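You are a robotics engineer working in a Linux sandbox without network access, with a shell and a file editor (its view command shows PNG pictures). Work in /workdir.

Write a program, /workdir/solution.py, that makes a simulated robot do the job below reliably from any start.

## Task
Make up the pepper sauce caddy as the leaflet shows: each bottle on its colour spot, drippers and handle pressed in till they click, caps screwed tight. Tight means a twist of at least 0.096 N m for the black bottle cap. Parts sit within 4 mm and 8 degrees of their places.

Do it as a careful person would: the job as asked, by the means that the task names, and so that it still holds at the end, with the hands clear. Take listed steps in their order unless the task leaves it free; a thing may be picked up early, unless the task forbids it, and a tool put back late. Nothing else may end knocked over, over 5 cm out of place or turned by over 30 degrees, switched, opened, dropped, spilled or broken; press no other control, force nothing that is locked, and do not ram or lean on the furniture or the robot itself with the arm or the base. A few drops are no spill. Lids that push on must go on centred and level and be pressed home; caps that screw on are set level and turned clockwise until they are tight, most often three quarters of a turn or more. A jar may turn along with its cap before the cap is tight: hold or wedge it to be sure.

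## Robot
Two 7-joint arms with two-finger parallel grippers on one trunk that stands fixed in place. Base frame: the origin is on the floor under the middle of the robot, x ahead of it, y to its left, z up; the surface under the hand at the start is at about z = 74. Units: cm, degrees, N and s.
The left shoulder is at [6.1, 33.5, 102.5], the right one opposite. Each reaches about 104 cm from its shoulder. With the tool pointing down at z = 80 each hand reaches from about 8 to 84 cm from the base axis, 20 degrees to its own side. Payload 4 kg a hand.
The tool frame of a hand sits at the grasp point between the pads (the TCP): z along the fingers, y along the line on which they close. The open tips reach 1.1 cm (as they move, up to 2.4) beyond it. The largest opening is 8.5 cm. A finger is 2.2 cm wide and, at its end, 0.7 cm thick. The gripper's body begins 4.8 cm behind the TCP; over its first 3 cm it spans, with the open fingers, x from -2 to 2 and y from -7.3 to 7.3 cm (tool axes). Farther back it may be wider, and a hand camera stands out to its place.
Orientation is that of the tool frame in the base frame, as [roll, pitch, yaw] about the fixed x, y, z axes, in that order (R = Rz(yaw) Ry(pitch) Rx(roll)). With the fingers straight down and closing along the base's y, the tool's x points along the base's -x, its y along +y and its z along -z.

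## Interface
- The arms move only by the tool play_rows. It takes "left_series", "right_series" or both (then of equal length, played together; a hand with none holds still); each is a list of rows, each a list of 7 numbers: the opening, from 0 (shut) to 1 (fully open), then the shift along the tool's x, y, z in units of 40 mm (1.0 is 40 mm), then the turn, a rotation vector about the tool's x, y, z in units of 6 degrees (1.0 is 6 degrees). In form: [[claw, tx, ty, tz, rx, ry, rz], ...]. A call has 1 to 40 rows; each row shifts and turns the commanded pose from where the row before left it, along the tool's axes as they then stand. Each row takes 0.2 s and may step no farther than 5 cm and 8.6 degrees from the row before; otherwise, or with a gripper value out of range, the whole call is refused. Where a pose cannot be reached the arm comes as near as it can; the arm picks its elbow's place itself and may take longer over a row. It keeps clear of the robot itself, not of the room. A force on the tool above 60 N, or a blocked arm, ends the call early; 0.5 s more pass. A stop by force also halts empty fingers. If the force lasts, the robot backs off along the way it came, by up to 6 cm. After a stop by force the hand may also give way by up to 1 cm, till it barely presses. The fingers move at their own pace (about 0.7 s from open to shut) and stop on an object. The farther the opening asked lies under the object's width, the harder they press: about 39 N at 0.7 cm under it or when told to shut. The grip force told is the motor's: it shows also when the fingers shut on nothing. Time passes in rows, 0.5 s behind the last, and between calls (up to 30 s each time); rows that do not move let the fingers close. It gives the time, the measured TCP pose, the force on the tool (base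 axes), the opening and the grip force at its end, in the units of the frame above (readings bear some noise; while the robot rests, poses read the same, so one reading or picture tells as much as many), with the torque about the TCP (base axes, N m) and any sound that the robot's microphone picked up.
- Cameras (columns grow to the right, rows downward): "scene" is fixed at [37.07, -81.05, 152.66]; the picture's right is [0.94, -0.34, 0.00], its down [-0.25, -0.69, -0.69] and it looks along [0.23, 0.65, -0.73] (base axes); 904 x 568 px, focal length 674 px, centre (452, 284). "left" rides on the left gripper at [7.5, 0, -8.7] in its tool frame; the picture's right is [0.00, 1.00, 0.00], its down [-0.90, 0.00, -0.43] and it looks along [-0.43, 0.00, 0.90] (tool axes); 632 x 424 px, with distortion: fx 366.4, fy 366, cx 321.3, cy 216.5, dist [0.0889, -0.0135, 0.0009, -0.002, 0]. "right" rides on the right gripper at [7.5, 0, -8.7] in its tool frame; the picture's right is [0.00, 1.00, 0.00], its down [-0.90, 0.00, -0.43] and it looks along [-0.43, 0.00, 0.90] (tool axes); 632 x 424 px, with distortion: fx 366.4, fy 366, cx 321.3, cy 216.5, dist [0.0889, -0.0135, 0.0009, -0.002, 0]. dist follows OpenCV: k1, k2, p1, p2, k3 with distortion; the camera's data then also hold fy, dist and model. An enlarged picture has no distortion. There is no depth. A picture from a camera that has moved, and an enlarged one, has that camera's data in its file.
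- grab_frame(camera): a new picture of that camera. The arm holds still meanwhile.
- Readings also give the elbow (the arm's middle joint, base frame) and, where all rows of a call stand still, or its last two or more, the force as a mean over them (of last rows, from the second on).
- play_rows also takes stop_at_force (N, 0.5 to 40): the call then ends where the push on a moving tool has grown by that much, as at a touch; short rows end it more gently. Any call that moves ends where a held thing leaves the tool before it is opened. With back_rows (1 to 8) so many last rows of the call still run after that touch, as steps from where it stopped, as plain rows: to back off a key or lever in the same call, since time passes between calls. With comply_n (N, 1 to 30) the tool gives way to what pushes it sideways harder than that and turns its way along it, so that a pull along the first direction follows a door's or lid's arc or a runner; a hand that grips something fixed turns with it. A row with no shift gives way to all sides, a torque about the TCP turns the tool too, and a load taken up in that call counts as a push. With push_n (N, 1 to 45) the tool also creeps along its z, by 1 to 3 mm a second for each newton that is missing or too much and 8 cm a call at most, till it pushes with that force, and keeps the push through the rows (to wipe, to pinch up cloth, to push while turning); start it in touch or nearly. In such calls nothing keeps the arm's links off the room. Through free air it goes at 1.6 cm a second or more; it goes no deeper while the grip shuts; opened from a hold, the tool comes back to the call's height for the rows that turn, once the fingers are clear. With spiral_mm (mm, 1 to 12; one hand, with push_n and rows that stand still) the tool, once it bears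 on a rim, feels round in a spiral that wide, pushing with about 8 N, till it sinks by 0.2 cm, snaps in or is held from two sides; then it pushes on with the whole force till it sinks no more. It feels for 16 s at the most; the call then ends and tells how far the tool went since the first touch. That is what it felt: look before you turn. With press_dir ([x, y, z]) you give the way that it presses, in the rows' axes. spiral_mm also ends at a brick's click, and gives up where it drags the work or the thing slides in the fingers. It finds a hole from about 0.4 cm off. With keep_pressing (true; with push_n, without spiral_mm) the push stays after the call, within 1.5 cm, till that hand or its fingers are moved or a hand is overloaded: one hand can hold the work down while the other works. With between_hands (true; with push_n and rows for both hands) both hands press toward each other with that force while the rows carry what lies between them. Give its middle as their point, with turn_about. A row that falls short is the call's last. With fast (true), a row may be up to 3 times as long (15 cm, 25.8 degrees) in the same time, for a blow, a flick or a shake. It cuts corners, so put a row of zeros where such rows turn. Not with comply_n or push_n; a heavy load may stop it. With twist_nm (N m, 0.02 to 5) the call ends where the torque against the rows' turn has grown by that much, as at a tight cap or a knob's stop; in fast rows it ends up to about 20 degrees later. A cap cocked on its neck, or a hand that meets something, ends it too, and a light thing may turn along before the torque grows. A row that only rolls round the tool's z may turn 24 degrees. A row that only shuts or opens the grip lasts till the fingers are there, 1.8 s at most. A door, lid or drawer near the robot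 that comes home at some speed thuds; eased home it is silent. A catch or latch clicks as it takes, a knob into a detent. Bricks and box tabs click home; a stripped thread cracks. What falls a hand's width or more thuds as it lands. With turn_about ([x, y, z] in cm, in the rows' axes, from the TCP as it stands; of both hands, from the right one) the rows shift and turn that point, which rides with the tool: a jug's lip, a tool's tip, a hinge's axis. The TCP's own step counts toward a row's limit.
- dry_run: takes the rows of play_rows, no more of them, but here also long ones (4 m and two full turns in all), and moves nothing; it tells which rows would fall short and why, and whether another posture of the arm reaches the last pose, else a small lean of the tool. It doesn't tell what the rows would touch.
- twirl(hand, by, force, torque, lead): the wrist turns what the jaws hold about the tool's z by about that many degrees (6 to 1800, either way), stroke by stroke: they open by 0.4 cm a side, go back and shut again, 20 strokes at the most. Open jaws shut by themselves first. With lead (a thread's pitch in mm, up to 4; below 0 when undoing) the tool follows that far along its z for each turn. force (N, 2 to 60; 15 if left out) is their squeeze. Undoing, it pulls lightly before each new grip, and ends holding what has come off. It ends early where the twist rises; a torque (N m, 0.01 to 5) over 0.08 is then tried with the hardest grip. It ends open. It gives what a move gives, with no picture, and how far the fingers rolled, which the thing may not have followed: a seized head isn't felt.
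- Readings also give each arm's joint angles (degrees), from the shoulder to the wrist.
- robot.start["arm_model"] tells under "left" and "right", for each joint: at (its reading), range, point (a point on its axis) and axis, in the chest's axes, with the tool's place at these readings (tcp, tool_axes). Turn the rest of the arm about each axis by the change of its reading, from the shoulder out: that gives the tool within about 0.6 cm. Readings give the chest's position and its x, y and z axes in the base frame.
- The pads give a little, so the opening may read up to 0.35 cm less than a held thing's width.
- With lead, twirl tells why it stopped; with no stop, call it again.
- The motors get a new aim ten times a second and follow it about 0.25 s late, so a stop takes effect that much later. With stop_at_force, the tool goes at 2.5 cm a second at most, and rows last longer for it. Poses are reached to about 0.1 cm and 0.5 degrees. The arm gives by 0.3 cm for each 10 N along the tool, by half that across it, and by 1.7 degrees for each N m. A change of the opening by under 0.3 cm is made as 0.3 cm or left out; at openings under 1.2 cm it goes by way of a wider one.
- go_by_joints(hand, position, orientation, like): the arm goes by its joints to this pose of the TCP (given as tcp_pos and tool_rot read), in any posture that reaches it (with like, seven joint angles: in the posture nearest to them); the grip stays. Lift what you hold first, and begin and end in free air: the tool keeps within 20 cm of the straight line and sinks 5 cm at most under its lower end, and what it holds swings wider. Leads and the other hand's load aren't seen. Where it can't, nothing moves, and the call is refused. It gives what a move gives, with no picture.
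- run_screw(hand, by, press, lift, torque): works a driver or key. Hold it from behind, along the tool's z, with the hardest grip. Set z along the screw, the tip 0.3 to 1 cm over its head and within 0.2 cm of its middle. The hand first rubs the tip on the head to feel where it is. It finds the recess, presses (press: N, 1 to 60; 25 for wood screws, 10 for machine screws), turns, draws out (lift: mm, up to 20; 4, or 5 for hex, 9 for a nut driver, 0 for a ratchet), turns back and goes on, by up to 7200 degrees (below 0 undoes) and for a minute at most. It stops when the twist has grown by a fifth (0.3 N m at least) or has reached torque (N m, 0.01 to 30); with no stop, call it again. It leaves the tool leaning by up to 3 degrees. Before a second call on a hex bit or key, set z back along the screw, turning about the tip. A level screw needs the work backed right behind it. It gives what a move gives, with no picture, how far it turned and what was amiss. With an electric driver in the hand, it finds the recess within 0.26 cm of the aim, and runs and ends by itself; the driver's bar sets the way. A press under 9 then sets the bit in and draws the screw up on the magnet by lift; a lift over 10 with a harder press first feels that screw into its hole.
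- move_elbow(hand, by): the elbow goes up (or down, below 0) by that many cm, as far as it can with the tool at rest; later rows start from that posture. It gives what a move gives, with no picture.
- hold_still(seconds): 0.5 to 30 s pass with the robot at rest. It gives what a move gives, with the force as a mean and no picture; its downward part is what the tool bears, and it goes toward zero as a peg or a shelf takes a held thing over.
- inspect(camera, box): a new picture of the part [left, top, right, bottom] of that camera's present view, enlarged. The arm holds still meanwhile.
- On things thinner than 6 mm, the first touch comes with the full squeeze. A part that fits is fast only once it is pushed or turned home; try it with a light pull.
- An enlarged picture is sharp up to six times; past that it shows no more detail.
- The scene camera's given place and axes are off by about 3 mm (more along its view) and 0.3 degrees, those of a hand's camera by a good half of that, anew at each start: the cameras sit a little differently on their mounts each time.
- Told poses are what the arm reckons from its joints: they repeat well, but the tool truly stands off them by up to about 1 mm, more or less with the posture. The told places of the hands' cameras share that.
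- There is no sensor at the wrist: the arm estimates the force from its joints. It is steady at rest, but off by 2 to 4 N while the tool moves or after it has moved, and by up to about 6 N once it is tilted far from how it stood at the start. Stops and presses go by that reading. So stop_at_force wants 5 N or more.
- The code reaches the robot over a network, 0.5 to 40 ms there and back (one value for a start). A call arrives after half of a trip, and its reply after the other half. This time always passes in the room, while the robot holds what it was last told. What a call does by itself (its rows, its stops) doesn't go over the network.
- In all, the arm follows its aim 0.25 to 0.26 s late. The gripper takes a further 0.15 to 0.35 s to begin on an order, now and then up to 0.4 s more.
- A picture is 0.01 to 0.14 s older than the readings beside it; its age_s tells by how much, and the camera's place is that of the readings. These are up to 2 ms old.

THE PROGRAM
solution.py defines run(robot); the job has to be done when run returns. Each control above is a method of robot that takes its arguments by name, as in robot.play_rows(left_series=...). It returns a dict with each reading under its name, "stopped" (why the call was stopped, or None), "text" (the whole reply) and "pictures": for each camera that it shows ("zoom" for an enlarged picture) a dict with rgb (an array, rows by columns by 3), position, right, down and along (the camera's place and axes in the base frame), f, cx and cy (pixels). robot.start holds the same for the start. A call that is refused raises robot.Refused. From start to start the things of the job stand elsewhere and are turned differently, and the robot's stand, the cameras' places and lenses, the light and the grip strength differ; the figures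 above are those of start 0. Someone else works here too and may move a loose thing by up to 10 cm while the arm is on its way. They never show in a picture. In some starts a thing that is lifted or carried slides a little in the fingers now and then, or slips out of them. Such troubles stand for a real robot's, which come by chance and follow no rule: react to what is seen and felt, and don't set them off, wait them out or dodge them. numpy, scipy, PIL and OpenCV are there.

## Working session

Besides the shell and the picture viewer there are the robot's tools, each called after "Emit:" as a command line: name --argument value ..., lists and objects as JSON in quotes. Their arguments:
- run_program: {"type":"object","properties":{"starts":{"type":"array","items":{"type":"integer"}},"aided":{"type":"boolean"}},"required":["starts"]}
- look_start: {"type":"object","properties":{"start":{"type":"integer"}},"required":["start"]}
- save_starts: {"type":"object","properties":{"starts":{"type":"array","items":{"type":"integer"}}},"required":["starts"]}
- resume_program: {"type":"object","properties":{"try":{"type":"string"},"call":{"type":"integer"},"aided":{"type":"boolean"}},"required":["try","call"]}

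Start 0 reads:
clock: 0.0
left_tcp_pos: [44.54, 11.4, 106.17]
left_tool_rot: [180.0, -0.1, 180.0]
left_ft_force: [0.0, 0.0, 0.0]
left_ft_torque: [0.0, 0.0, 0.0]
left_gripper_width: 8.51
left_grasp_force: 0.1
left_joint angles: [6.2, 21.8, -34.2, 80.4, 12.2, 81.5, 139.7]
left_elbow: [21.29, 32.0, 141.73]
right_tcp_pos: [47.78, -25.93, 106.12]
right_tool_rot: [-180.0, 0.0, -180.0]
right_ft_force: [0.0, 0.0, 0.0]
right_ft_torque: [0.0, 0.0, 0.0]
right_gripper_width: 8.51
right_grasp_force: 0.1
right_joint angles: [-31.4, 28.2, -65.3, 83.5, 25.5, 84.4, 146.2]
right_elbow: [21.99, -43.89, 139.81]
chest position: [-0.0, 0.01, 102.49]
chest axes: [[1.0, -0.0002, 0.0], [0.0002, 1.0, 0.0], [0.0, 0.0, 1.0]]
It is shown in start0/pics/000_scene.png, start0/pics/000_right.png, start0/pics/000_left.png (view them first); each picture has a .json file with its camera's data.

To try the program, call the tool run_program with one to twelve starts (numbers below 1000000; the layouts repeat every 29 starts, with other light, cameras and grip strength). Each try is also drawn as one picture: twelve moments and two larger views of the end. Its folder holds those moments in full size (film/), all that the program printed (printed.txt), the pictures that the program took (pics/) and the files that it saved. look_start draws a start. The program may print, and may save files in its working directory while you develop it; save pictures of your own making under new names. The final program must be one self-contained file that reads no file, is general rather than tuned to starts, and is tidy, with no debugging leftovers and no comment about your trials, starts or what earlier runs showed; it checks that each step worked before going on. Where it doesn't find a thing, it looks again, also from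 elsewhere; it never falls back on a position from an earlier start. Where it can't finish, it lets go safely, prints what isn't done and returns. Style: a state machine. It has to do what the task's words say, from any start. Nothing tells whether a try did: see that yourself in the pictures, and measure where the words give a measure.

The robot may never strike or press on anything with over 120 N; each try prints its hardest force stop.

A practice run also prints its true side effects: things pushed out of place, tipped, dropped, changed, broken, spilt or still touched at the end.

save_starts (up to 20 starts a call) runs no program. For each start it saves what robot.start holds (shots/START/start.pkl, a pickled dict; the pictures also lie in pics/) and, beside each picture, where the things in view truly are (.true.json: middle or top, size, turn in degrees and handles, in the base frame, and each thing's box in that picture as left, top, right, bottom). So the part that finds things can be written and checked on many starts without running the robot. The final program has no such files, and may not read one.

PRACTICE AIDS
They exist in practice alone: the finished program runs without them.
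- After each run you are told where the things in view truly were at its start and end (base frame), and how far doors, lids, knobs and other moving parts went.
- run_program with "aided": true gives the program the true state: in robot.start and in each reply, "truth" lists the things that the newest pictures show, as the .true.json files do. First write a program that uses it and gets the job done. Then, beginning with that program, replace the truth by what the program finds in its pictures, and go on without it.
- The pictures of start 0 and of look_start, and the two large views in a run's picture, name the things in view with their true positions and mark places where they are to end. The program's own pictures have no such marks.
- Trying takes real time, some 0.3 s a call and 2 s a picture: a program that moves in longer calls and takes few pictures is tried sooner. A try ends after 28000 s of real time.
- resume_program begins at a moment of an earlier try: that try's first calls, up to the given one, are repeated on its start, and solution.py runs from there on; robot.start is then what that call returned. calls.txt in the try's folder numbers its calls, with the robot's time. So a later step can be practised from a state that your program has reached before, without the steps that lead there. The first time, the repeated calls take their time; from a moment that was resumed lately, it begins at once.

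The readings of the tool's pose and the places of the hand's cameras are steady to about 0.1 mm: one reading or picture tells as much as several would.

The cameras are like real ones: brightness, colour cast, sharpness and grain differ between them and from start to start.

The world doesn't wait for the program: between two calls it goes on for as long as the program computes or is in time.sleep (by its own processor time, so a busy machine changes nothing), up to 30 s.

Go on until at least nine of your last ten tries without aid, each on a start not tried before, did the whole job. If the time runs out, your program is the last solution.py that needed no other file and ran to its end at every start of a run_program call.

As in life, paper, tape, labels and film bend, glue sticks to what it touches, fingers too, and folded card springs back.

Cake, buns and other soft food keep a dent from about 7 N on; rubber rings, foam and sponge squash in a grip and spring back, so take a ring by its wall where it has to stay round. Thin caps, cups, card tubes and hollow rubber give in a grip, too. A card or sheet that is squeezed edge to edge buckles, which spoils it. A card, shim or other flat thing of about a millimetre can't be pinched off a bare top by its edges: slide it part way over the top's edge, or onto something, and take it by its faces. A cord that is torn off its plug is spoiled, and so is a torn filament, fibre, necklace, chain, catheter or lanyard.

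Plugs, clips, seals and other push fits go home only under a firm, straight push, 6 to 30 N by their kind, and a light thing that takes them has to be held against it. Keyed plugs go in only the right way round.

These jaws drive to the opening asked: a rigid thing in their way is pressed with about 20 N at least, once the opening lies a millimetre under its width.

```bash
cd /workdir; ls -laR . | head -50; cat start0/pics/*.json; nproc; free -g; python3 -c "import cv2, scipy, numpy; print(cv2.__version__, scipy.__version__, numpy.__version__)"
```

```text
.:
total 16
drwxr-xr-x  4 agent agent 4096 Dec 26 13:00 .
drwxr-xr-x 22 root  root  4096 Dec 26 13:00 ..
drwxr-xr-x  2 agent agent 4096 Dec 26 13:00 pics
drwxr-xr-x  3 agent agent 4096 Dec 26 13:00 start0

./pics:
total 8
drwxr-xr-x 2 agent agent 4096 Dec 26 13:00 .
drwxr-xr-x 4 agent agent 4096 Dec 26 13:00 ..

./start0:
total 12
drwxr-xr-x 3 agent agent 4096 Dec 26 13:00 .
drwxr-xr-x 4 agent agent 4096 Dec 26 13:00 ..
drwxr-xr-x 2 agent agent 4096 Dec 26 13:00 pics

./start0/pics:
total 1404
drwxr-xr-x 2 agent agent   4096 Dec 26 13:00 .
drwxr-xr-x 3 agent agent   4096 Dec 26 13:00 ..
-rw-r--r-- 1 agent agent    271 Jan  1  1970 000_left.json
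-rw-r--r-- 1 agent agent 346931 Jan  1  1970 000_left.png
-rw-r--r-- 1 agent agent    270 Jan  1  1970 000_right.json
-rw-r--r-- 1 agent agent 394426 Jan  1  1970 000_right.png
-rw-r--r-- 1 agent agent    196 Jan  1  1970 000_scene.json
-rw-r--r-- 1 agent agent 670964 Jan  1  1970 000_scene.png
{"position": [36.94, 11.35, 114.87], "right": [0.0002, 1.0, 0.0012], "down": [0.9038, -0.0007, 0.4279], "along": [0.4279, 0.0011, -0.9038], "f": 366.4, "cx": 321.3, "cy": 216.5, "fy": 366.0, "dist": [0.0889, -0.0135, 0.0009, -0.002, 0], "model": "radial", "age_s": 0.029}{"position": [40.15, -26.02, 114.9], "right": [0.0003, 1.0, 0.0017], "down": [0.9026, -0.001, 0.4305], "along": [0.4305, 0.0015, -0.9026], "f": 366.4, "cx": 321.3, "cy": 216.5, "fy": 366.0, "dist": [0.0889, -0.0135, 0.0009, -0.002, 0], "model": "radial", "age_s": 0.023}{"position": [37.07, -81.05, 152.66], "right": [0.9417, -0.3364, 0.0], "down": [-0.2451, -0.686, -0.6851], "along": [0.2304, 0.6451, -0.7285], "f": 674.3, "cx": 452.0, "cy": 284.0, "age_s": 0.064}2
               total        used        free      shared  buff/cache   available
Mem:               3           0           3           0           0           3
Swap:              0           0           0
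4.12.0 1.16.1 2.3.5
```

View /workdir/start0/pics/000_scene.png

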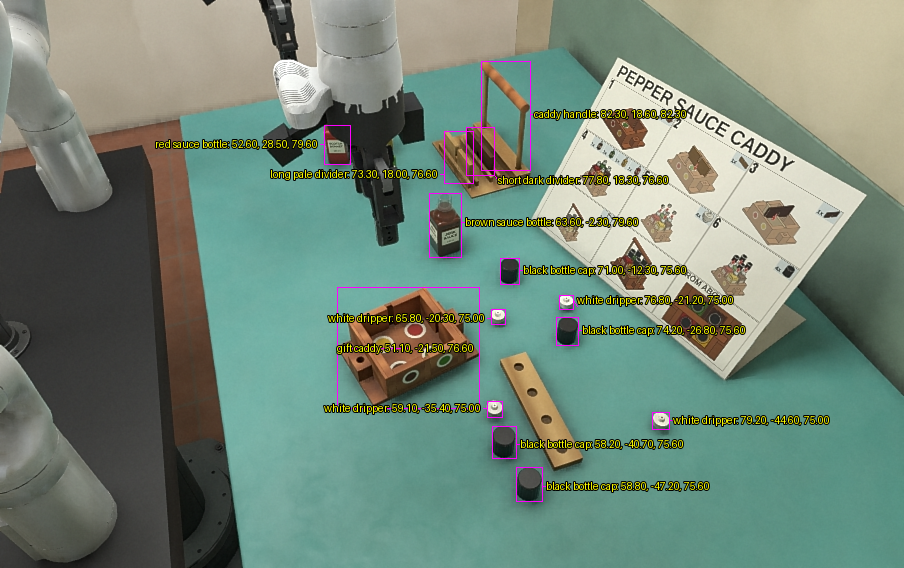

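View /workdir/start0/pics/000_right.png

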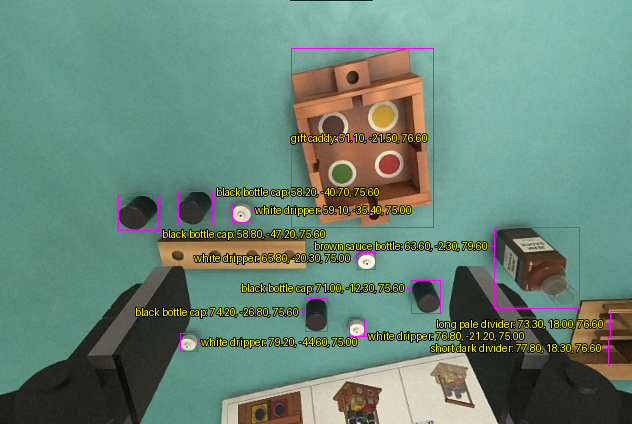

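View /workdir/start0/pics/000_left.png

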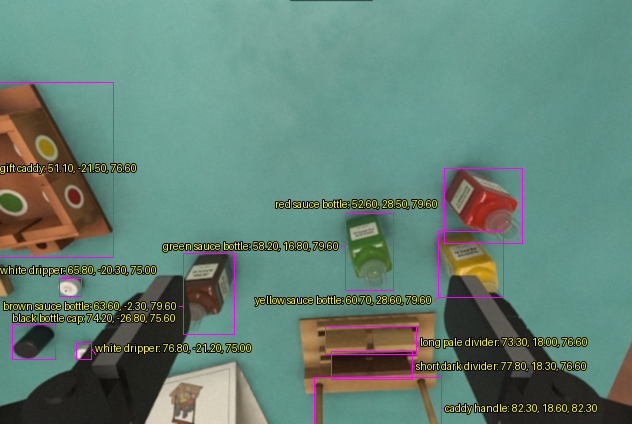

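Emit:
save_starts --starts '[0,1,2,3,4,5,6,7,8,9,10,11,12,13,14]'

```text
shots/0: start.pkl, pics/000_scene.true.json, pics/000_right.true.json, pics/000_left.true.json
shots/1: start.pkl, pics/000_scene.true.json, pics/000_right.true.json, pics/000_left.true.json
shots/2: start.pkl, pics/000_scene.true.json, pics/000_right.true.json, pics/000_left.true.json
shots/3: start.pkl, pics/000_scene.true.json, pics/000_right.true.json, pics/000_left.true.json
shots/4: start.pkl, pics/000_scene.true.json, pics/000_right.true.json, pics/000_left.true.json
shots/5: start.pkl, pics/000_scene.true.json, pics/000_right.true.json, pics/000_left.true.json
shots/6: start.pkl, pics/000_scene.true.json, pics/000_right.true.json, pics/000_left.true.json
shots/7: start.pkl, pics/000_scene.true.json, pics/000_right.true.json, pics/000_left.true.json
shots/8: start.pkl, pics/000_scene.true.json, pics/000_right.true.json, pics/000_left.true.json
shots/9: start.pkl, pics/000_scene.true.json, pics/000_right.true.json, pics/000_left.true.json
shots/10: start.pkl, pics/000_scene.true.json, pics/000_right.true.json, pics/000_left.true.json
shots/11: start.pkl, pics/000_scene.true.json, pics/000_right.true.json, pics/000_left.true.json
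shots/12: start.pkl, pics/000_scene.true.json, pics/000_right.true.json, pics/000_left.true.json
shots/13: start.pkl, pics/000_scene.true.json, pics/000_right.true.json, pics/000_left.true.json
shots/14: start.pkl, pics/000_scene.true.json, pics/000_right.true.json, pics/000_left.true.json
```

```bash
cd /workdir; cat > solution.py <<'E'
import numpy as np
from PIL import Image
def run(robot):
    print({k:v for k,v in robot.start.items() if k not in ('pictures',)})
    print([m for m in dir(robot) if not m.startswith('_')])
    for i,b in enumerate([[520,40,880,390],[570,60,720,200],[650,110,800,230],[720,160,870,280],[540,130,660,250],[610,180,730,290],[690,220,820,320],[630,260,770,380],[590,220,690,310],[420,50,550,210],[325,275,490,410],[410,185,480,265],[480,340,600,510]]):
        r=robot.inspect(camera='scene',box=b)
        print(i,r['text'], {k:(v if k!='rgb' else v.shape) for k,v in r['pictures']['zoom'].items()})
E
```

```text
(no output)
```

Emit:
run_program --starts '[0]' --aided true

```text
start 0: the program ran to its end; ended at 1 s after 13 calls; force stops 0; side effects: none; picture: runs/002_start0/film.png
truly, at the start (base frame, cm): gift caddy middle [51.1, -21.5, 76.6], turned -168.0 degrees; long pale divider middle [73.3, 18.0, 76.6], turned -86.0 degrees; short dark divider middle [77.8, 18.3, 76.6], turned -86.0 degrees; red sauce bottle middle [52.6, 28.5, 79.6], turned -19.0 degrees; yellow sauce bottle middle [60.7, 28.6, 79.6], turned 17.0 degrees; green sauce bottle middle [58.2, 16.8, 79.6], turned -74.0 degrees; brown sauce bottle middle [63.6, -2.3, 79.6], turned 6.0 degrees; white dripper middle [79.2, -44.6, 75.0], turned 40.0 degrees; black bottle cap middle [74.2, -26.8, 75.6], turned 90.0 degrees; white dripper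 middle [65.8, -20.3, 75.0], turned -119.0 degrees; black bottle cap middle [58.2, -40.7, 75.6], turned 31.0 degrees; white dripper middle [76.8, -21.2, 75.0], turned -129.0 degrees; black bottle cap middle [58.8, -47.2, 75.6], turned -39.0 degrees; white dripper middle [59.1, -35.4, 75.0], turned -75.0 degrees; black bottle cap middle [71.0, -12.3, 75.6], turned 70.0 degrees; caddy handle middle [82.3, 18.6, 82.3], turned -86.0 degrees
truly, at the end (base frame, cm): gift caddy middle [51.1, -21.5, 76.6], turned -168.0 degrees; long pale divider middle [73.3, 18.0, 76.6], turned -86.0 degrees; short dark divider middle [77.8, 18.3, 76.6], turned -86.0 degrees; red sauce bottle middle [52.6, 28.5, 79.6], turned -19.0 degrees; yellow sauce bottle middle [60.7, 28.6, 79.6], turned 17.0 degrees; green sauce bottle middle [58.2, 16.8, 79.6], turned -74.0 degrees; brown sauce bottle middle [63.6, -2.3, 79.6], turned 6.0 degrees; white dripper middle [79.2, -44.6, 75.0], turned 40.0 degrees; black bottle cap middle [74.2, -26.8, 75.6], turned 90.0 degrees; white dripper middle [65.8, -20.3, 75.0], turned -119.0 degrees; black bottle cap middle [58.2, -40.7, 75.6], turned 31.0 degrees; white dripper middle [76.8, -21.2, 75.0], turned -129.0 degrees; black bottle cap middle [58.8, -47.2, 75.6], turned -39.0 degrees; white dripper middle [59.1, -35.4, 75.0], turned -75.0 degrees; black bottle cap middle [71.0, -12.3, 75.6], turned 70.0 degrees; caddy handle middle [82.3, 18.6, 82.3], turned -86.0 degrees
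 'cy': 728.9, 'age_s': 0.074, 'rgb': (568, 904, 3)}
5 5.16 times; it has an f, cx and cy of its own {'position': array([ 37.07, -81.05, 152.66]), 'right': array([ 0.9417, -0.3364,  0.    ]), 'down': array([-0.2451, -0.686 , -0.6851]), 'along': array([ 0.2304,  0.6451, -0.7285]), 'f': 3482.0, 'cx': -673.7, 'cy': 537.0, 'age_s': 0.047, 'rgb': (568, 904, 3)}
6 5.68 times; it has an f, cx and cy of its own {'position': array([ 37.07, -81.05, 152.66]), 'right': array([ 0.9417, -0.3364,  0.    ]), 'down': array([-0.2451, -0.686 , -0.6851]), 'along': array([ 0.2304,  0.6451, -0.7285]), 'f': 3830.2, 'cx': -1269.0, 'cy': 363.5, 'age_s': 0.087, 'rgb': (568, 904, 3)}
7 4.73 times; it has an f, cx and cy of its own {'position': array([ 37.07, -81.05, 152.66]), 'right': array([ 0.9417, -0.3364,  0.    ]), 'down': array([-0.2451, -0.686 , -0.6851]), 'along': array([ 0.2304,  0.6451, -0.7285]), 'f': 3191.8, 'cx': -721.9, 'cy': 113.6, 'age_s': 0.061, 'rgb': (568, 904, 3)}
8 6.31 times; it has an f, cx and cy of its own {'position': array([ 37.07, -81.05, 152.66]), 'right': array([ 0.9417, -0.3364,  0.    ]), 'down': array([-0.2451, -0.686 , -0.6851]), 'along': array([ 0.2304,  0.6451, -0.7285]), 'f': 4255.8, 'cx': -734.5, 'cy': 403.9, 'age_s': 0.091, 'rgb': (568, 904, 3)}
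9 3.55 times; it has an f, cx and cy of its own {'position': array([ 37.07, -81.05, 152.66]), 'right': array([ 0.9417, -0.3364,  0.    ]), 'down': array([-0.2451, -0.686 , -0.6851]), 'along': array([ 0.2304,  0.6451, -0.7285]), 'f': 2393.9, 'cx': 334.9, 'cy': 830.7, 'age_s': 0.064, 'rgb': (568, 904, 3)}
10 4.21 times; it has an f, cx and cy of its own {'position': array([ 37.07, -81.05, 152.66]), 'right': array([ 0.9417, -0.3364,  0.    ]), 'down': array([-0.2451, -0.686 , -0.6851]), 'along': array([ 0.2304,  0.6451, -0.7285]), 'f': 2837.2, 'cx': 639.2, 'cy': 37.9, 'age_s': 0.038, 'rgb': (568, 904, 3)}
11 7.10 times; it has an f, cx and cy of its own {'position': array([ 37.07, -81.05, 152.66]), 'right': array([ 0.9417, -0.3364,  0.    ]), 'down': array([-0.2451, -0.686 , -0.6851]), 'along': array([ 0.2304,  0.6451, -0.7285]), 'f': 4787.8, 'cx': 501.7, 'cy': 702.9, 'age_s': 0.078, 'rgb': (568, 904, 3)}
12 3.34 times; it has an f, cx and cy of its own {'position': array([ 37.07, -81.05, 152.66]), 'right': array([ 0.9417, -0.3364,  0.    ]), 'down': array([-0.2451, -0.686 , -0.6851]), 'along': array([ 0.2304,  0.6451, -0.7285]), 'f': 2253.1, 'cx': 158.0, 'cy': -187.1, 'age_s': 0.051, 'rgb': (568, 904, 3)}
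```

```bash
cd /workdir; ls -R runs | head -60; head -c 9000 runs/002_start0/printed.txt; cat shots/0/pics/000_scene.true.json
```

```text
runs:
002_start0

runs/002_start0:
calls.txt
film
film.png
pics
printed.txt
solution.py

runs/002_start0/film:
00_0s.png
01_0s.png
02_0s.png
03_0s.png
04_0s.png
05_0s.png
06_1s.png
07_1s.png
08_1s.png
09_1s.png
10_1s.png
11_1s.png

runs/002_start0/pics:
000_left.json
000_left.png
000_right.json
000_right.png
000_scene.json
000_scene.png
001_zoom.json
001_zoom.png
002_zoom.json
002_zoom.png
003_zoom.json
003_zoom.png
004_zoom.json
004_zoom.png
005_zoom.json
005_zoom.png
006_zoom.json
006_zoom.png
007_zoom.json
007_zoom.png
008_zoom.json
008_zoom.png
009_zoom.json
009_zoom.png
010_zoom.json
010_zoom.png
011_zoom.json
011_zoom.png
012_zoom.json
012_zoom.png
013_zoom.json
013_zoom.png
{'stopped': None, 'text': 'clock: 0.0\nleft_tcp_pos: [44.54, 11.4, 106.17]\nleft_tool_rot: [180.0, -0.1, 180.0]\nleft_ft_force: [0.0, 0.0, 0.0]\nleft_ft_torque: [0.0, 0.0, 0.0]\nleft_gripper_width: 8.51\nleft_grasp_force: 0.1\nleft_joint angles: [6.2, 21.8, -34.2, 80.4, 12.2, 81.5, 139.7]\nleft_elbow: [21.29, 32.0, 141.73]\nright_tcp_pos: [47.78, -25.93, 106.12]\nright_tool_rot: [-180.0, 0.0, -180.0]\nright_ft_force: [0.0, 0.0, 0.0]\nright_ft_torque: [0.0, 0.0, 0.0]\nright_gripper_width: 8.51\nright_grasp_force: 0.1\nright_joint angles: [-31.4, 28.2, -65.3, 83.5, 25.5, 84.4, 146.2]\nright_elbow: [21.99, -43.89, 139.81]\nchest position: [-0.0, 0.01, 102.49]\nchest axes: [[1.0, -0.0002, 0.0], [0.0002, 1.0, 0.0], [0.0, 0.0, 1.0]]', 'clock': 0.0, 'left_tcp_pos': [44.54, 11.4, 106.17], 'left_tool_rot': [180.0, -0.1, 180.0], 'left_ft_force': [0.0, 0.0, 0.0], 'left_ft_torque': [0.0, 0.0, 0.0], 'left_gripper_width': 8.51, 'left_grasp_force': 0.1, 'left_joint angles':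 [6.2, 21.8, -34.2, 80.4, 12.2, 81.5, 139.7], 'left_elbow': [21.29, 32.0, 141.73], 'right_tcp_pos': [47.78, -25.93, 106.12], 'right_tool_rot': [-180.0, 0.0, -180.0], 'right_ft_force': [0.0, 0.0, 0.0], 'right_ft_torque': [0.0, 0.0, 0.0], 'right_gripper_width': 8.51, 'right_grasp_force': 0.1, 'right_joint angles': [-31.4, 28.2, -65.3, 83.5, 25.5, 84.4, 146.2], 'right_elbow': [21.99, -43.89, 139.81], 'chest position': [-0.0, 0.01, 102.49], 'chest axes': [[1.0, -0.0002, 0.0], [0.0002, 1.0, 0.0], [0.0, 0.0, 1.0]], 'truth': [{'name': 'gift caddy', 'centre': [51.1, -21.5, 76.6], 'size': [17.2, 11.9, 5.2], 'yaw': -168.0, 'tilt': 0, 'foot_top_z': [74.0, 79.2]}, {'name': 'long pale divider', 'centre': [73.3, 18.0, 76.6], 'size': [11.8, 0.8, 4.4], 'yaw': -86.0, 'tilt': 0, 'foot_top_z': [74.4, 78.8]}, {'name': 'short dark divider', 'centre': [77.8, 18.3, 76.6], 'size': [10.7, 0.8, 4.4], 'yaw': -86.0, 'tilt': 0, 'foot_top_z': [74.4, 78.8]}, {'name': 'red sauce bottle', 'centre': [52.6, 28.5, 79.6], 'size': [4.2, 4.2, 11.2], 'yaw': -19.0, 'tilt': 0, 'foot_top_z': [74.0, 85.2]}, {'name': 'yellow sauce bottle', 'centre': [60.7, 28.6, 79.6], 'size': [4.2, 4.2, 11.2], 'yaw': 17.0, 'tilt': 0, 'foot_top_z': [74.0, 85.2]}, {'name': 'green sauce bottle', 'centre': [58.2, 16.8, 79.6], 'size': [4.2, 4.2, 11.2], 'yaw': -74.0, 'tilt': 0, 'foot_top_z': [74.0, 85.2]}, {'name': 'brown sauce bottle', 'centre': [63.6, -2.3, 79.6], 'size': [4.2, 4.2, 11.2], 'yaw': 6.0, 'tilt': 0, 'foot_top_z': [74.0, 85.2]}, {'name': 'white dripper', 'centre': [79.2, -44.6, 75.0], 'size': [2.1, 2.1, 2.0], 'yaw': 40.0, 'tilt': 0, 'foot_top_z': [74.0, 76.0]}, {'name': 'black bottle cap', 'centre': [74.2, -26.8, 75.6], 'size': [3.0, 3.0, 3.2], 'yaw': 90.0, 'tilt': 0, 'foot_top_z': [74.0, 77.2]}, {'name': 'white dripper',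 'centre': [65.8, -20.3, 75.0], 'size': [2.1, 2.1, 2.0], 'yaw': -119.0, 'tilt': 0, 'foot_top_z': [74.0, 76.0]}, {'name': 'black bottle cap', 'centre': [58.2, -40.7, 75.6], 'size': [3.0, 3.0, 3.2], 'yaw': 31.0, 'tilt': 0, 'foot_top_z': [74.0, 77.2]}, {'name': 'white dripper', 'centre': [76.8, -21.2, 75.0], 'size': [2.1, 2.1, 2.0], 'yaw': -129.0, 'tilt': 0, 'foot_top_z': [74.0, 76.0]}, {'name': 'black bottle cap', 'centre': [58.8, -47.2, 75.6], 'size': [3.0, 3.0, 3.2], 'yaw': -39.0, 'tilt': 0, 'foot_top_z': [74.0, 77.2]}, {'name': 'white dripper', 'centre': [59.1, -35.4, 75.0], 'size': [2.1, 2.1, 2.0], 'yaw': -75.0, 'tilt': 0, 'foot_top_z': [74.0, 76.0]}, {'name': 'black bottle cap', 'centre': [71.0, -12.3, 75.6], 'size': [3.0, 3.0, 3.2], 'yaw': 70.0, 'tilt': 0, 'foot_top_z': [74.0, 77.2]}, {'name': 'caddy handle', 'centre': [82.3, 18.6, 82.3], 'size': [16.2, 1.8, 15.9], 'yaw': -86.0, 'tilt': 0, 'foot_top_z': [74.4, 90.3]}], 'arm_model': {'left': {'at': [6.17, 21.82, -34.24, 80.45, 12.17, 81.53, 139.73], 'range': [[-175.0, 175.0], [-126.0, 126.0], [-175.0, 175.0], [2.0, 145.0], [-175.0, 175.0], [-117.0, 117.0], [-175.0, 175.0]], 'point': [[6.0, 33.0, -12.84], [6.06, 33.53, 0.0], [13.9, 33.33, 19.53], [21.29, 32.0, 39.2], [36.62, 18.18, 36.22], [44.6, 11.39, 34.65], [44.56, 11.39, 17.9]], 'axis': [[0.0, 0.0, -1.0], [0.1075, 0.9942, 0.0], [0.3695, -0.04, 0.9284], [0.6081, 0.7658, -0.2091], [0.7542, -0.6396, -0.149], [0.6467, 0.7627, -0.0006], [-0.0016, 0.0006, -1.0]], 'slides': [False, False, False, False, False, False, False], 'tcp': [44.53, 11.4, 3.7], 'tool_axes': [[-1.0, 0.0004, 0.0016], [0.0004, 1.0, 0.0006], [-0.0016, 0.0006, -1.0]]}, 'right': {'at': [-31.35, 28.17, -65.32, 83.54, 25.52, 84.4, 146.22], 'range': [[-175.0, 175.0], [-126.0, 126.0], [-175.0, 175.0], [2.0,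 145.0], [-175.0, 175.0], [-117.0, 117.0], [-175.0, 175.0]], 'point': [[6.0, -33.0, -12.84], [5.72, -33.46, 0.0], [13.87, -39.17, 18.55], [22.05, -43.85, 37.37], [39.0, -31.82, 35.63], [47.76, -25.95, 34.6], [47.76, -25.92, 17.86]], 'axis': [[0.0, 0.0, 1.0], [0.5203, 0.854, 0.0], [-0.4032, 0.2456, -0.8816], [-0.4669, 0.7733, 0.429], [-0.8275, -0.5531, 0.0966], [-0.5557, 0.8314, 0.0002], [-0.0008, -0.0007, 1.0]], 'slides': [False, False, False, False, False, False, False], 'tcp': [47.77, -25.91, 3.65], 'tool_axes': [[-1.0, 0.0003, -0.0008], [0.0003, 1.0, 0.0007], [0.0008, 0.0007, -1.0]]}}}
['Refused', 'start']
0 1.62 times; it has an f, cx and cy of its own {'position': array([ 37.07, -81.05, 152.66]), 'right': array([ 0.9417, -0.3364,  0.    ]), 'down': array([-0.2451, -0.686 , -0.6851]), 'along': array([ 0.2304,  0.6451, -0.7285]), 'f': 1094.3, 'cx': 170.5, 'cy': 396.0, 'age_s': 0.057, 'rgb': (568, 904, 3)}
1 4.06 times; it has an f, cx and cy of its own {'position': array([ 37.07, -81.05, 152.66]), 'right': array([ 0.9417, -0.3364,  0.    ]), 'down': array([-0.2451, -0.686 , -0.6851]), 'along': array([ 0.2304,  0.6451, -0.7285]), 'f': 2735.9, 'cx': -331.0, 'cy': 908.8, 'age_s': 0.031, 'rgb': (568, 904, 3)}
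2 4.73 times; it has an f, cx and cy of its own {'position': array([ 37.07, -81.05, 152.66]), 'right': array([ 0.9417, -0.3364,  0.    ]), 'down': array([-0.2451, -0.686 , -0.6851]), 'along': array([ 0.2304,  0.6451, -0.7285]), 'f': 3191.8, 'cx': -840.2, 'cy': 823.6, 'age_s': 0.071, 'rgb': (568, 904, 3)}
3 4.73 times; it has an f, cx and cy of its own {'position': array([ 37.07, -81.05, 152.66]), 'right': array([ 0.9417, -0.3364,  0.    ]), 'down': array([-0.2451, -0.686 , -0.6851]), 'along': array([ 0.2304,  0.6451, -0.7285]), 'f': 3191.8, 'cx': -1171.5, 'cy': 586.9, 'age_s': 0.044, 'rgb': (568, 904, 3)}
4 4.73 times; it has an f, cx and cy of its own {'position': array([ 37.07, -81.05, 152.66]), 'right': array([ 0.9417, -0.3364,  0.    ]), 'down': array([-0.2451, -0.686 , -0.6851]), 'along': array([ 0.2304,  0.6451, -0.7285]), 'f': 3191.8, 'cx': -248.5, 'cy': 728.9, 'age_s': 0.074, 'rgb': (568, 904, 3)}
5 5.16 times; it has an f, cx and cy of its own {'position': array([ 37.07, -81.05, 152.66]), 'right': array([ 0.9417, -0.3364,  0.    ]), 'down': array([-0.2451, -0.686 , -0.6851]), 'along': array([ 0.2304,  0.6451, -0.7285]), 'f': 3482.0, 'cx': -673.7, 'cy': 537.0, 'age_s': 0.047, 'rgb': (568, 904, 3)}
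6 5.68 times; it has an f, cx and cy of its own {'position': array([ 37.07, -81.05, 152.66]), 'right': array([ 0.9417, -0.3364,  0.    ]), 'down': array([-0.2451, -0.686 , -0.6851]), 'along': array([ 0.2304,  0.6451, -0.7285]), 'f': 3830.2, 'cx': -1269.0, 'cy': 363.5, 'age_s': 0.087, 'rgb': (568, 904, 3)}
7 4.73 times; it has an f, cx and cy of its own {'position': array([ 37.07, -81.05, 152.66]), 'right': array([ 0.9417, -0.3364,  0.    ]), 'down': array([-0.2451, -0.686 , -0.6851]), 'along': array([ 0.2304,  0.6451, -0.7285]), 'f': 3191.8, 'cx': -721.9, 'cy': 113.6, 'age_s': 0.061, 'rgb': (568, 904, 3)}
8 6.31 times; it has an f, cx and cy of its own {'position': array([ 37.07, -81.05, 152.66]), 'right': array([ 0.9417, -0.3364,  0.    ]), 'down': array([-0.2451, -0.686 , -0.6851]), 'along': array([ 0.2304,  0.6451, -0.7285]), 'f': 4255.8, 'cx': -734.5, 'cy': 403.9, 'age_s': 0.091, 'rgb': (568, 904, 3)}
9 3.55 times; it has an f, cx and cy of its own {'position': array([ 37.07, -81.05, 152.66]), 'right': array([ 0.9417, -0.3364,  0.    ]), 'down': array([-0.2451, -0.686 , -0.6851]), 'along': array([ 0.2304,  0.6451, -0.7285]), 'f': 2393.9, 'cx': 334.9, 'cy': 830.7, 'age_s': 0.064, 'rgb': (568, 904, 3)}
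10 4.21 times; it has an f, cx and cy of its own {'position': array([ 37.07, -81.05, 152.66]), 'right': array([ 0.9417, -0.3364,  0.    ]), 'down': array([-0.2451, -0.686 , -0.6851]), 'along': array([ 0.2304,  0.6451, -0.7285]), 'f': 2837.2, 'cx': 639.2, 'cy': 37.9, 'age_s': 0.038, 'rgb': (568, 904, 3)}
11 7.10 times; it has an f, cx and cy of its own {'position': array([ 37.07, -81.05, 152.66]), 'right': array([ 0.9417, -0.3364,  0.    ]), 'down': array([-0.2451, -0.686 , -0.6851]), 'along': array([ 0.2304,  0.6451, -0.7285]), 'f': 4787.8, 'cx': 501.7, 'cy': 702.9, 'age_s': 0.078, 'rgb': (568, 904, 3)}
12 3.34 times; it has an f, cx and cy of its own {'position': array([ 37.07, -81.05, 152.66]), 'right': array([ 0.9417, -0.3364,  0.    ]),{"time_s": 0.0, "things": [{"name": "gift caddy", "centre": [51.1, -21.5, 76.6], "size": [17.2, 11.9, 5.2], "yaw": -168.0, "tilt": 0, "foot_top_z": [74.0, 79.2], "box": [337, 287, 479, 408]}, {"name": "long pale divider", "centre": [73.3, 18.0, 76.6], "size": [11.8, 0.8, 4.4], "yaw": -86.0, "tilt": 0, "foot_top_z": [74.4, 78.8], "box": [444, 131, 473, 183]}, {"name": "short dark divider", "centre": [77.8, 18.3, 76.6], "size": [10.7, 0.8, 4.4], "yaw": -86.0, "tilt": 0, "foot_top_z": [74.4, 78.8], "box": [466, 127, 494, 175]}, {"name": "red sauce bottle", "centre": [52.6, 28.5, 79.6], "size": [4.2, 4.2, 11.2], "yaw": -19.0, "tilt": 0, "foot_top_z": [74.0, 85.2], "box": [324, 125, 350, 164]}, {"name": "yellow sauce bottle", "centre": [60.7, 28.6, 79.6], "size": [4.2, 4.2, 11.2], "yaw": 17.0, "tilt": 0, "foot_top_z": [74.0, 85.2]}, {"name": "green sauce bottle", "centre": [58.2, 16.8, 79.6], "size": [4.2, 4.2, 11.2], "yaw": -74.0, "tilt": 0, "foot_top_z": [74.0, 85.2]}, {"name": "brown sauce bottle", "centre": [63.6, -2.3, 79.6], "size": [4.2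, 4.2, 11.2], "yaw": 6.0, "tilt": 0, "foot_top_z": [74.0, 85.2], "box": [429, 193, 461, 257]}, {"name": "white dripper", "centre": [79.2, -44.6, 75.0], "size": [2.1, 2.1, 2.0], "yaw": 40.0, "tilt": 0, "foot_top_z": [74.0, 76.0], "box": [652, 412, 669, 429]}, {"name": "black bottle cap", "centre": [74.2, -26.8, 75.6], "size": [3.0, 3.0, 3.2], "yaw": 90.0, "tilt": 0, "foot_top_z": [74.0, 77.2], "box": [556, 317, 578, 345]}, {"name": "white dripper", "centre": [65.8, -20.3, 75.0], "size": [2.1, 2.1, 2.0], "yaw": -119.0, "tilt": 0, "foot_top_z": [74.0, 76.0], "box": [491, 309, 505, 324]}, {"name": "black bottle cap", "centre": [58.2, -40.7, 75.6], "size": [3.0, 3.0, 3.2], "yaw": 31.0, "tilt": 0, "foot_top_z": [74.0, 77.2], "box": [492, 426, 516, 458]}, {"name": "white dripper", "centre": [76.8, -21.2, 75.0], "size": [2.1, 2.1, 2.0], "yaw": -129.0, "tilt": 0, "foot_top_z": [74.0, 76.0], "box": [559, 295, 573, 309]}, {"name": "black bottle cap", "centre": [58.8, -47.2, 75.6], "size": [3.0, 3.0, 3.2], "yaw": -39.0, "tilt": 0, "foot_top_z": [74.0, 77.2], "box": [516, 467, 542, 501]}, {"name": "white dripper", "centre": [59.1, -35.4, 75.0], "size": [2.1, 2.1, 2.0], "yaw": -75.0, "tilt": 0, "foot_top_z": [74.0, 76.0], "box": [487, 401, 502, 417]}, {"name": "black bottle cap", "centre": [71.0, -12.3, 75.6], "size": [3.0, 3.0, 3.2], "yaw": 70.0, "tilt": 0, "foot_top_z": [74.0, 77.2], "box": [500, 258, 519, 284]}, {"name": "caddy handle", "centre": [82.3, 18.6, 82.3], "size": [16.2, 1.8, 15.9], "yaw": -86.0, "tilt": 0, "foot_top_z": [74.4, 90.3], "box": [481, 61, 530, 170]}]}
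```

View /workdir/runs/002_start0/pics/001_zoom.png

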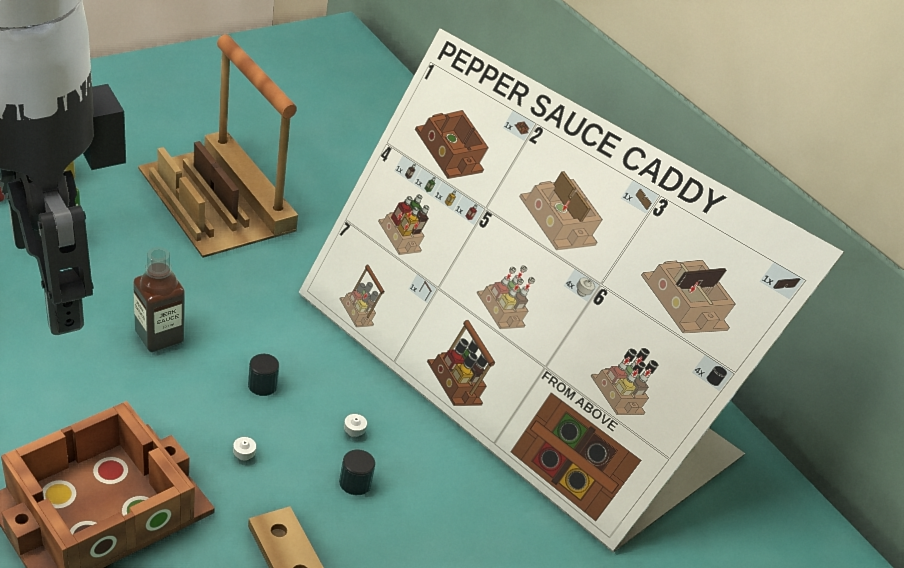

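View /workdir/runs/002_start0/pics/010_zoom.png

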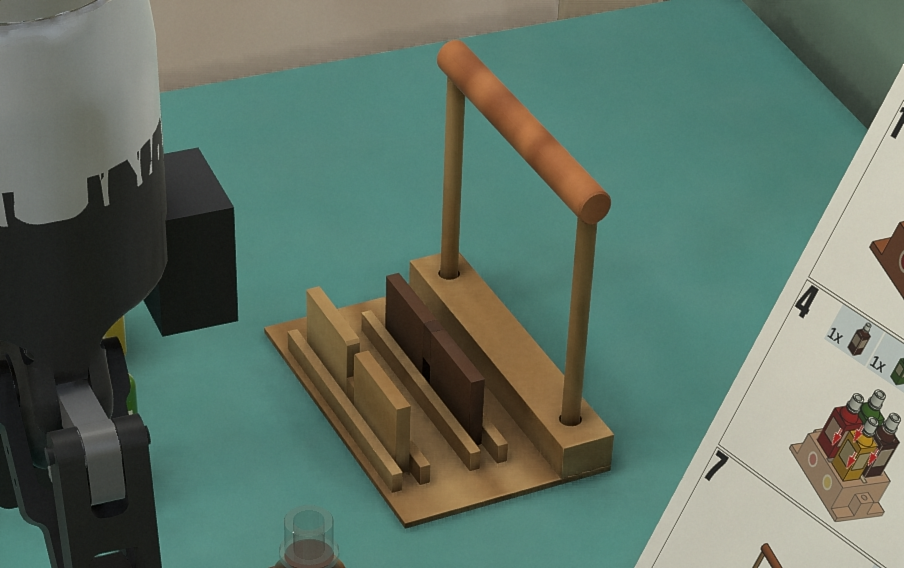

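View /workdir/runs/002_start0/pics/011_zoom.png

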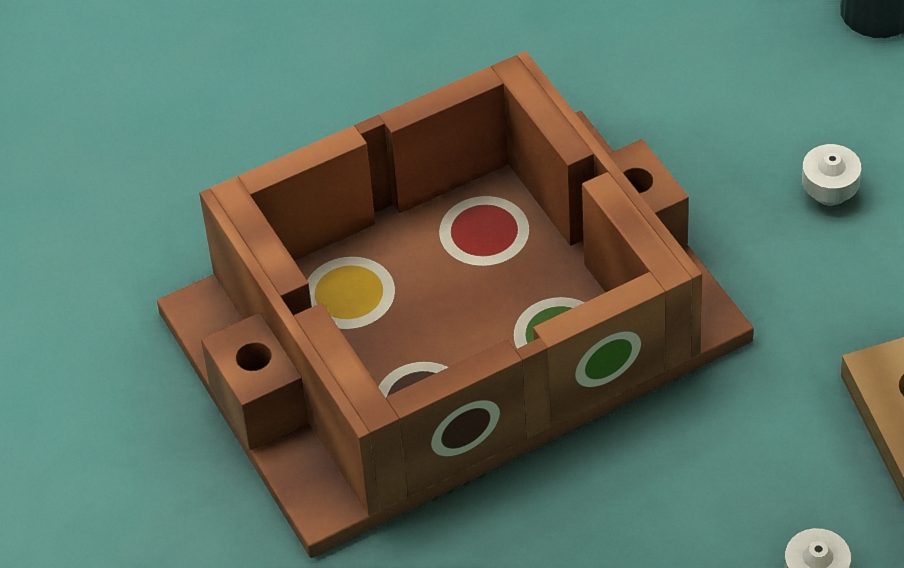

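```bash
cd /workdir; mkdir -p tmp; cat > mont.py <<'E'
import sys
from PIL import Image
def mont(files,out,cols=2,scale=1.0):
    ims=[Image.open(f).convert('RGB') if isinstance(f,str) else Image.fromarray(f) for f in files]
    w=int(max(i.width for i in ims)*scale);h=int(max(i.height for i in ims)*scale)
    rows=(len(ims)+cols-1)//cols
    M=Image.new('RGB',(w*cols,h*rows))
    for k,i in enumerate(ims):
        M.paste(i.resize((int(i.width*scale),int(i.height*scale)),Image.LANCZOS),((k%cols)*w,(k//cols)*h))
    M.save(out)
if __name__=='__main__':
    mont(sys.argv[4:],sys.argv[1],int(sys.argv[2]),float(sys.argv[3]))
E
P=runs/002_start0/pics; python3 mont.py tmp/a.png 2 0.9 $P/00{3,4,5,6}_zoom.png;  python3 mont.py tmp/b.png 2 0.9 $P/0{07,08,09,13}_zoom.png; python3 mont.py tmp/c.png 3 0.66 shots/{1,2,3,4,5,6,7,8,9}/pics/000_scene.png; ls shots/1/pics
```

```text
000_left.json
000_left.png
000_left.true.json
000_right.json
000_right.png
000_right.true.json
000_scene.json
000_scene.png
000_scene.true.json
```

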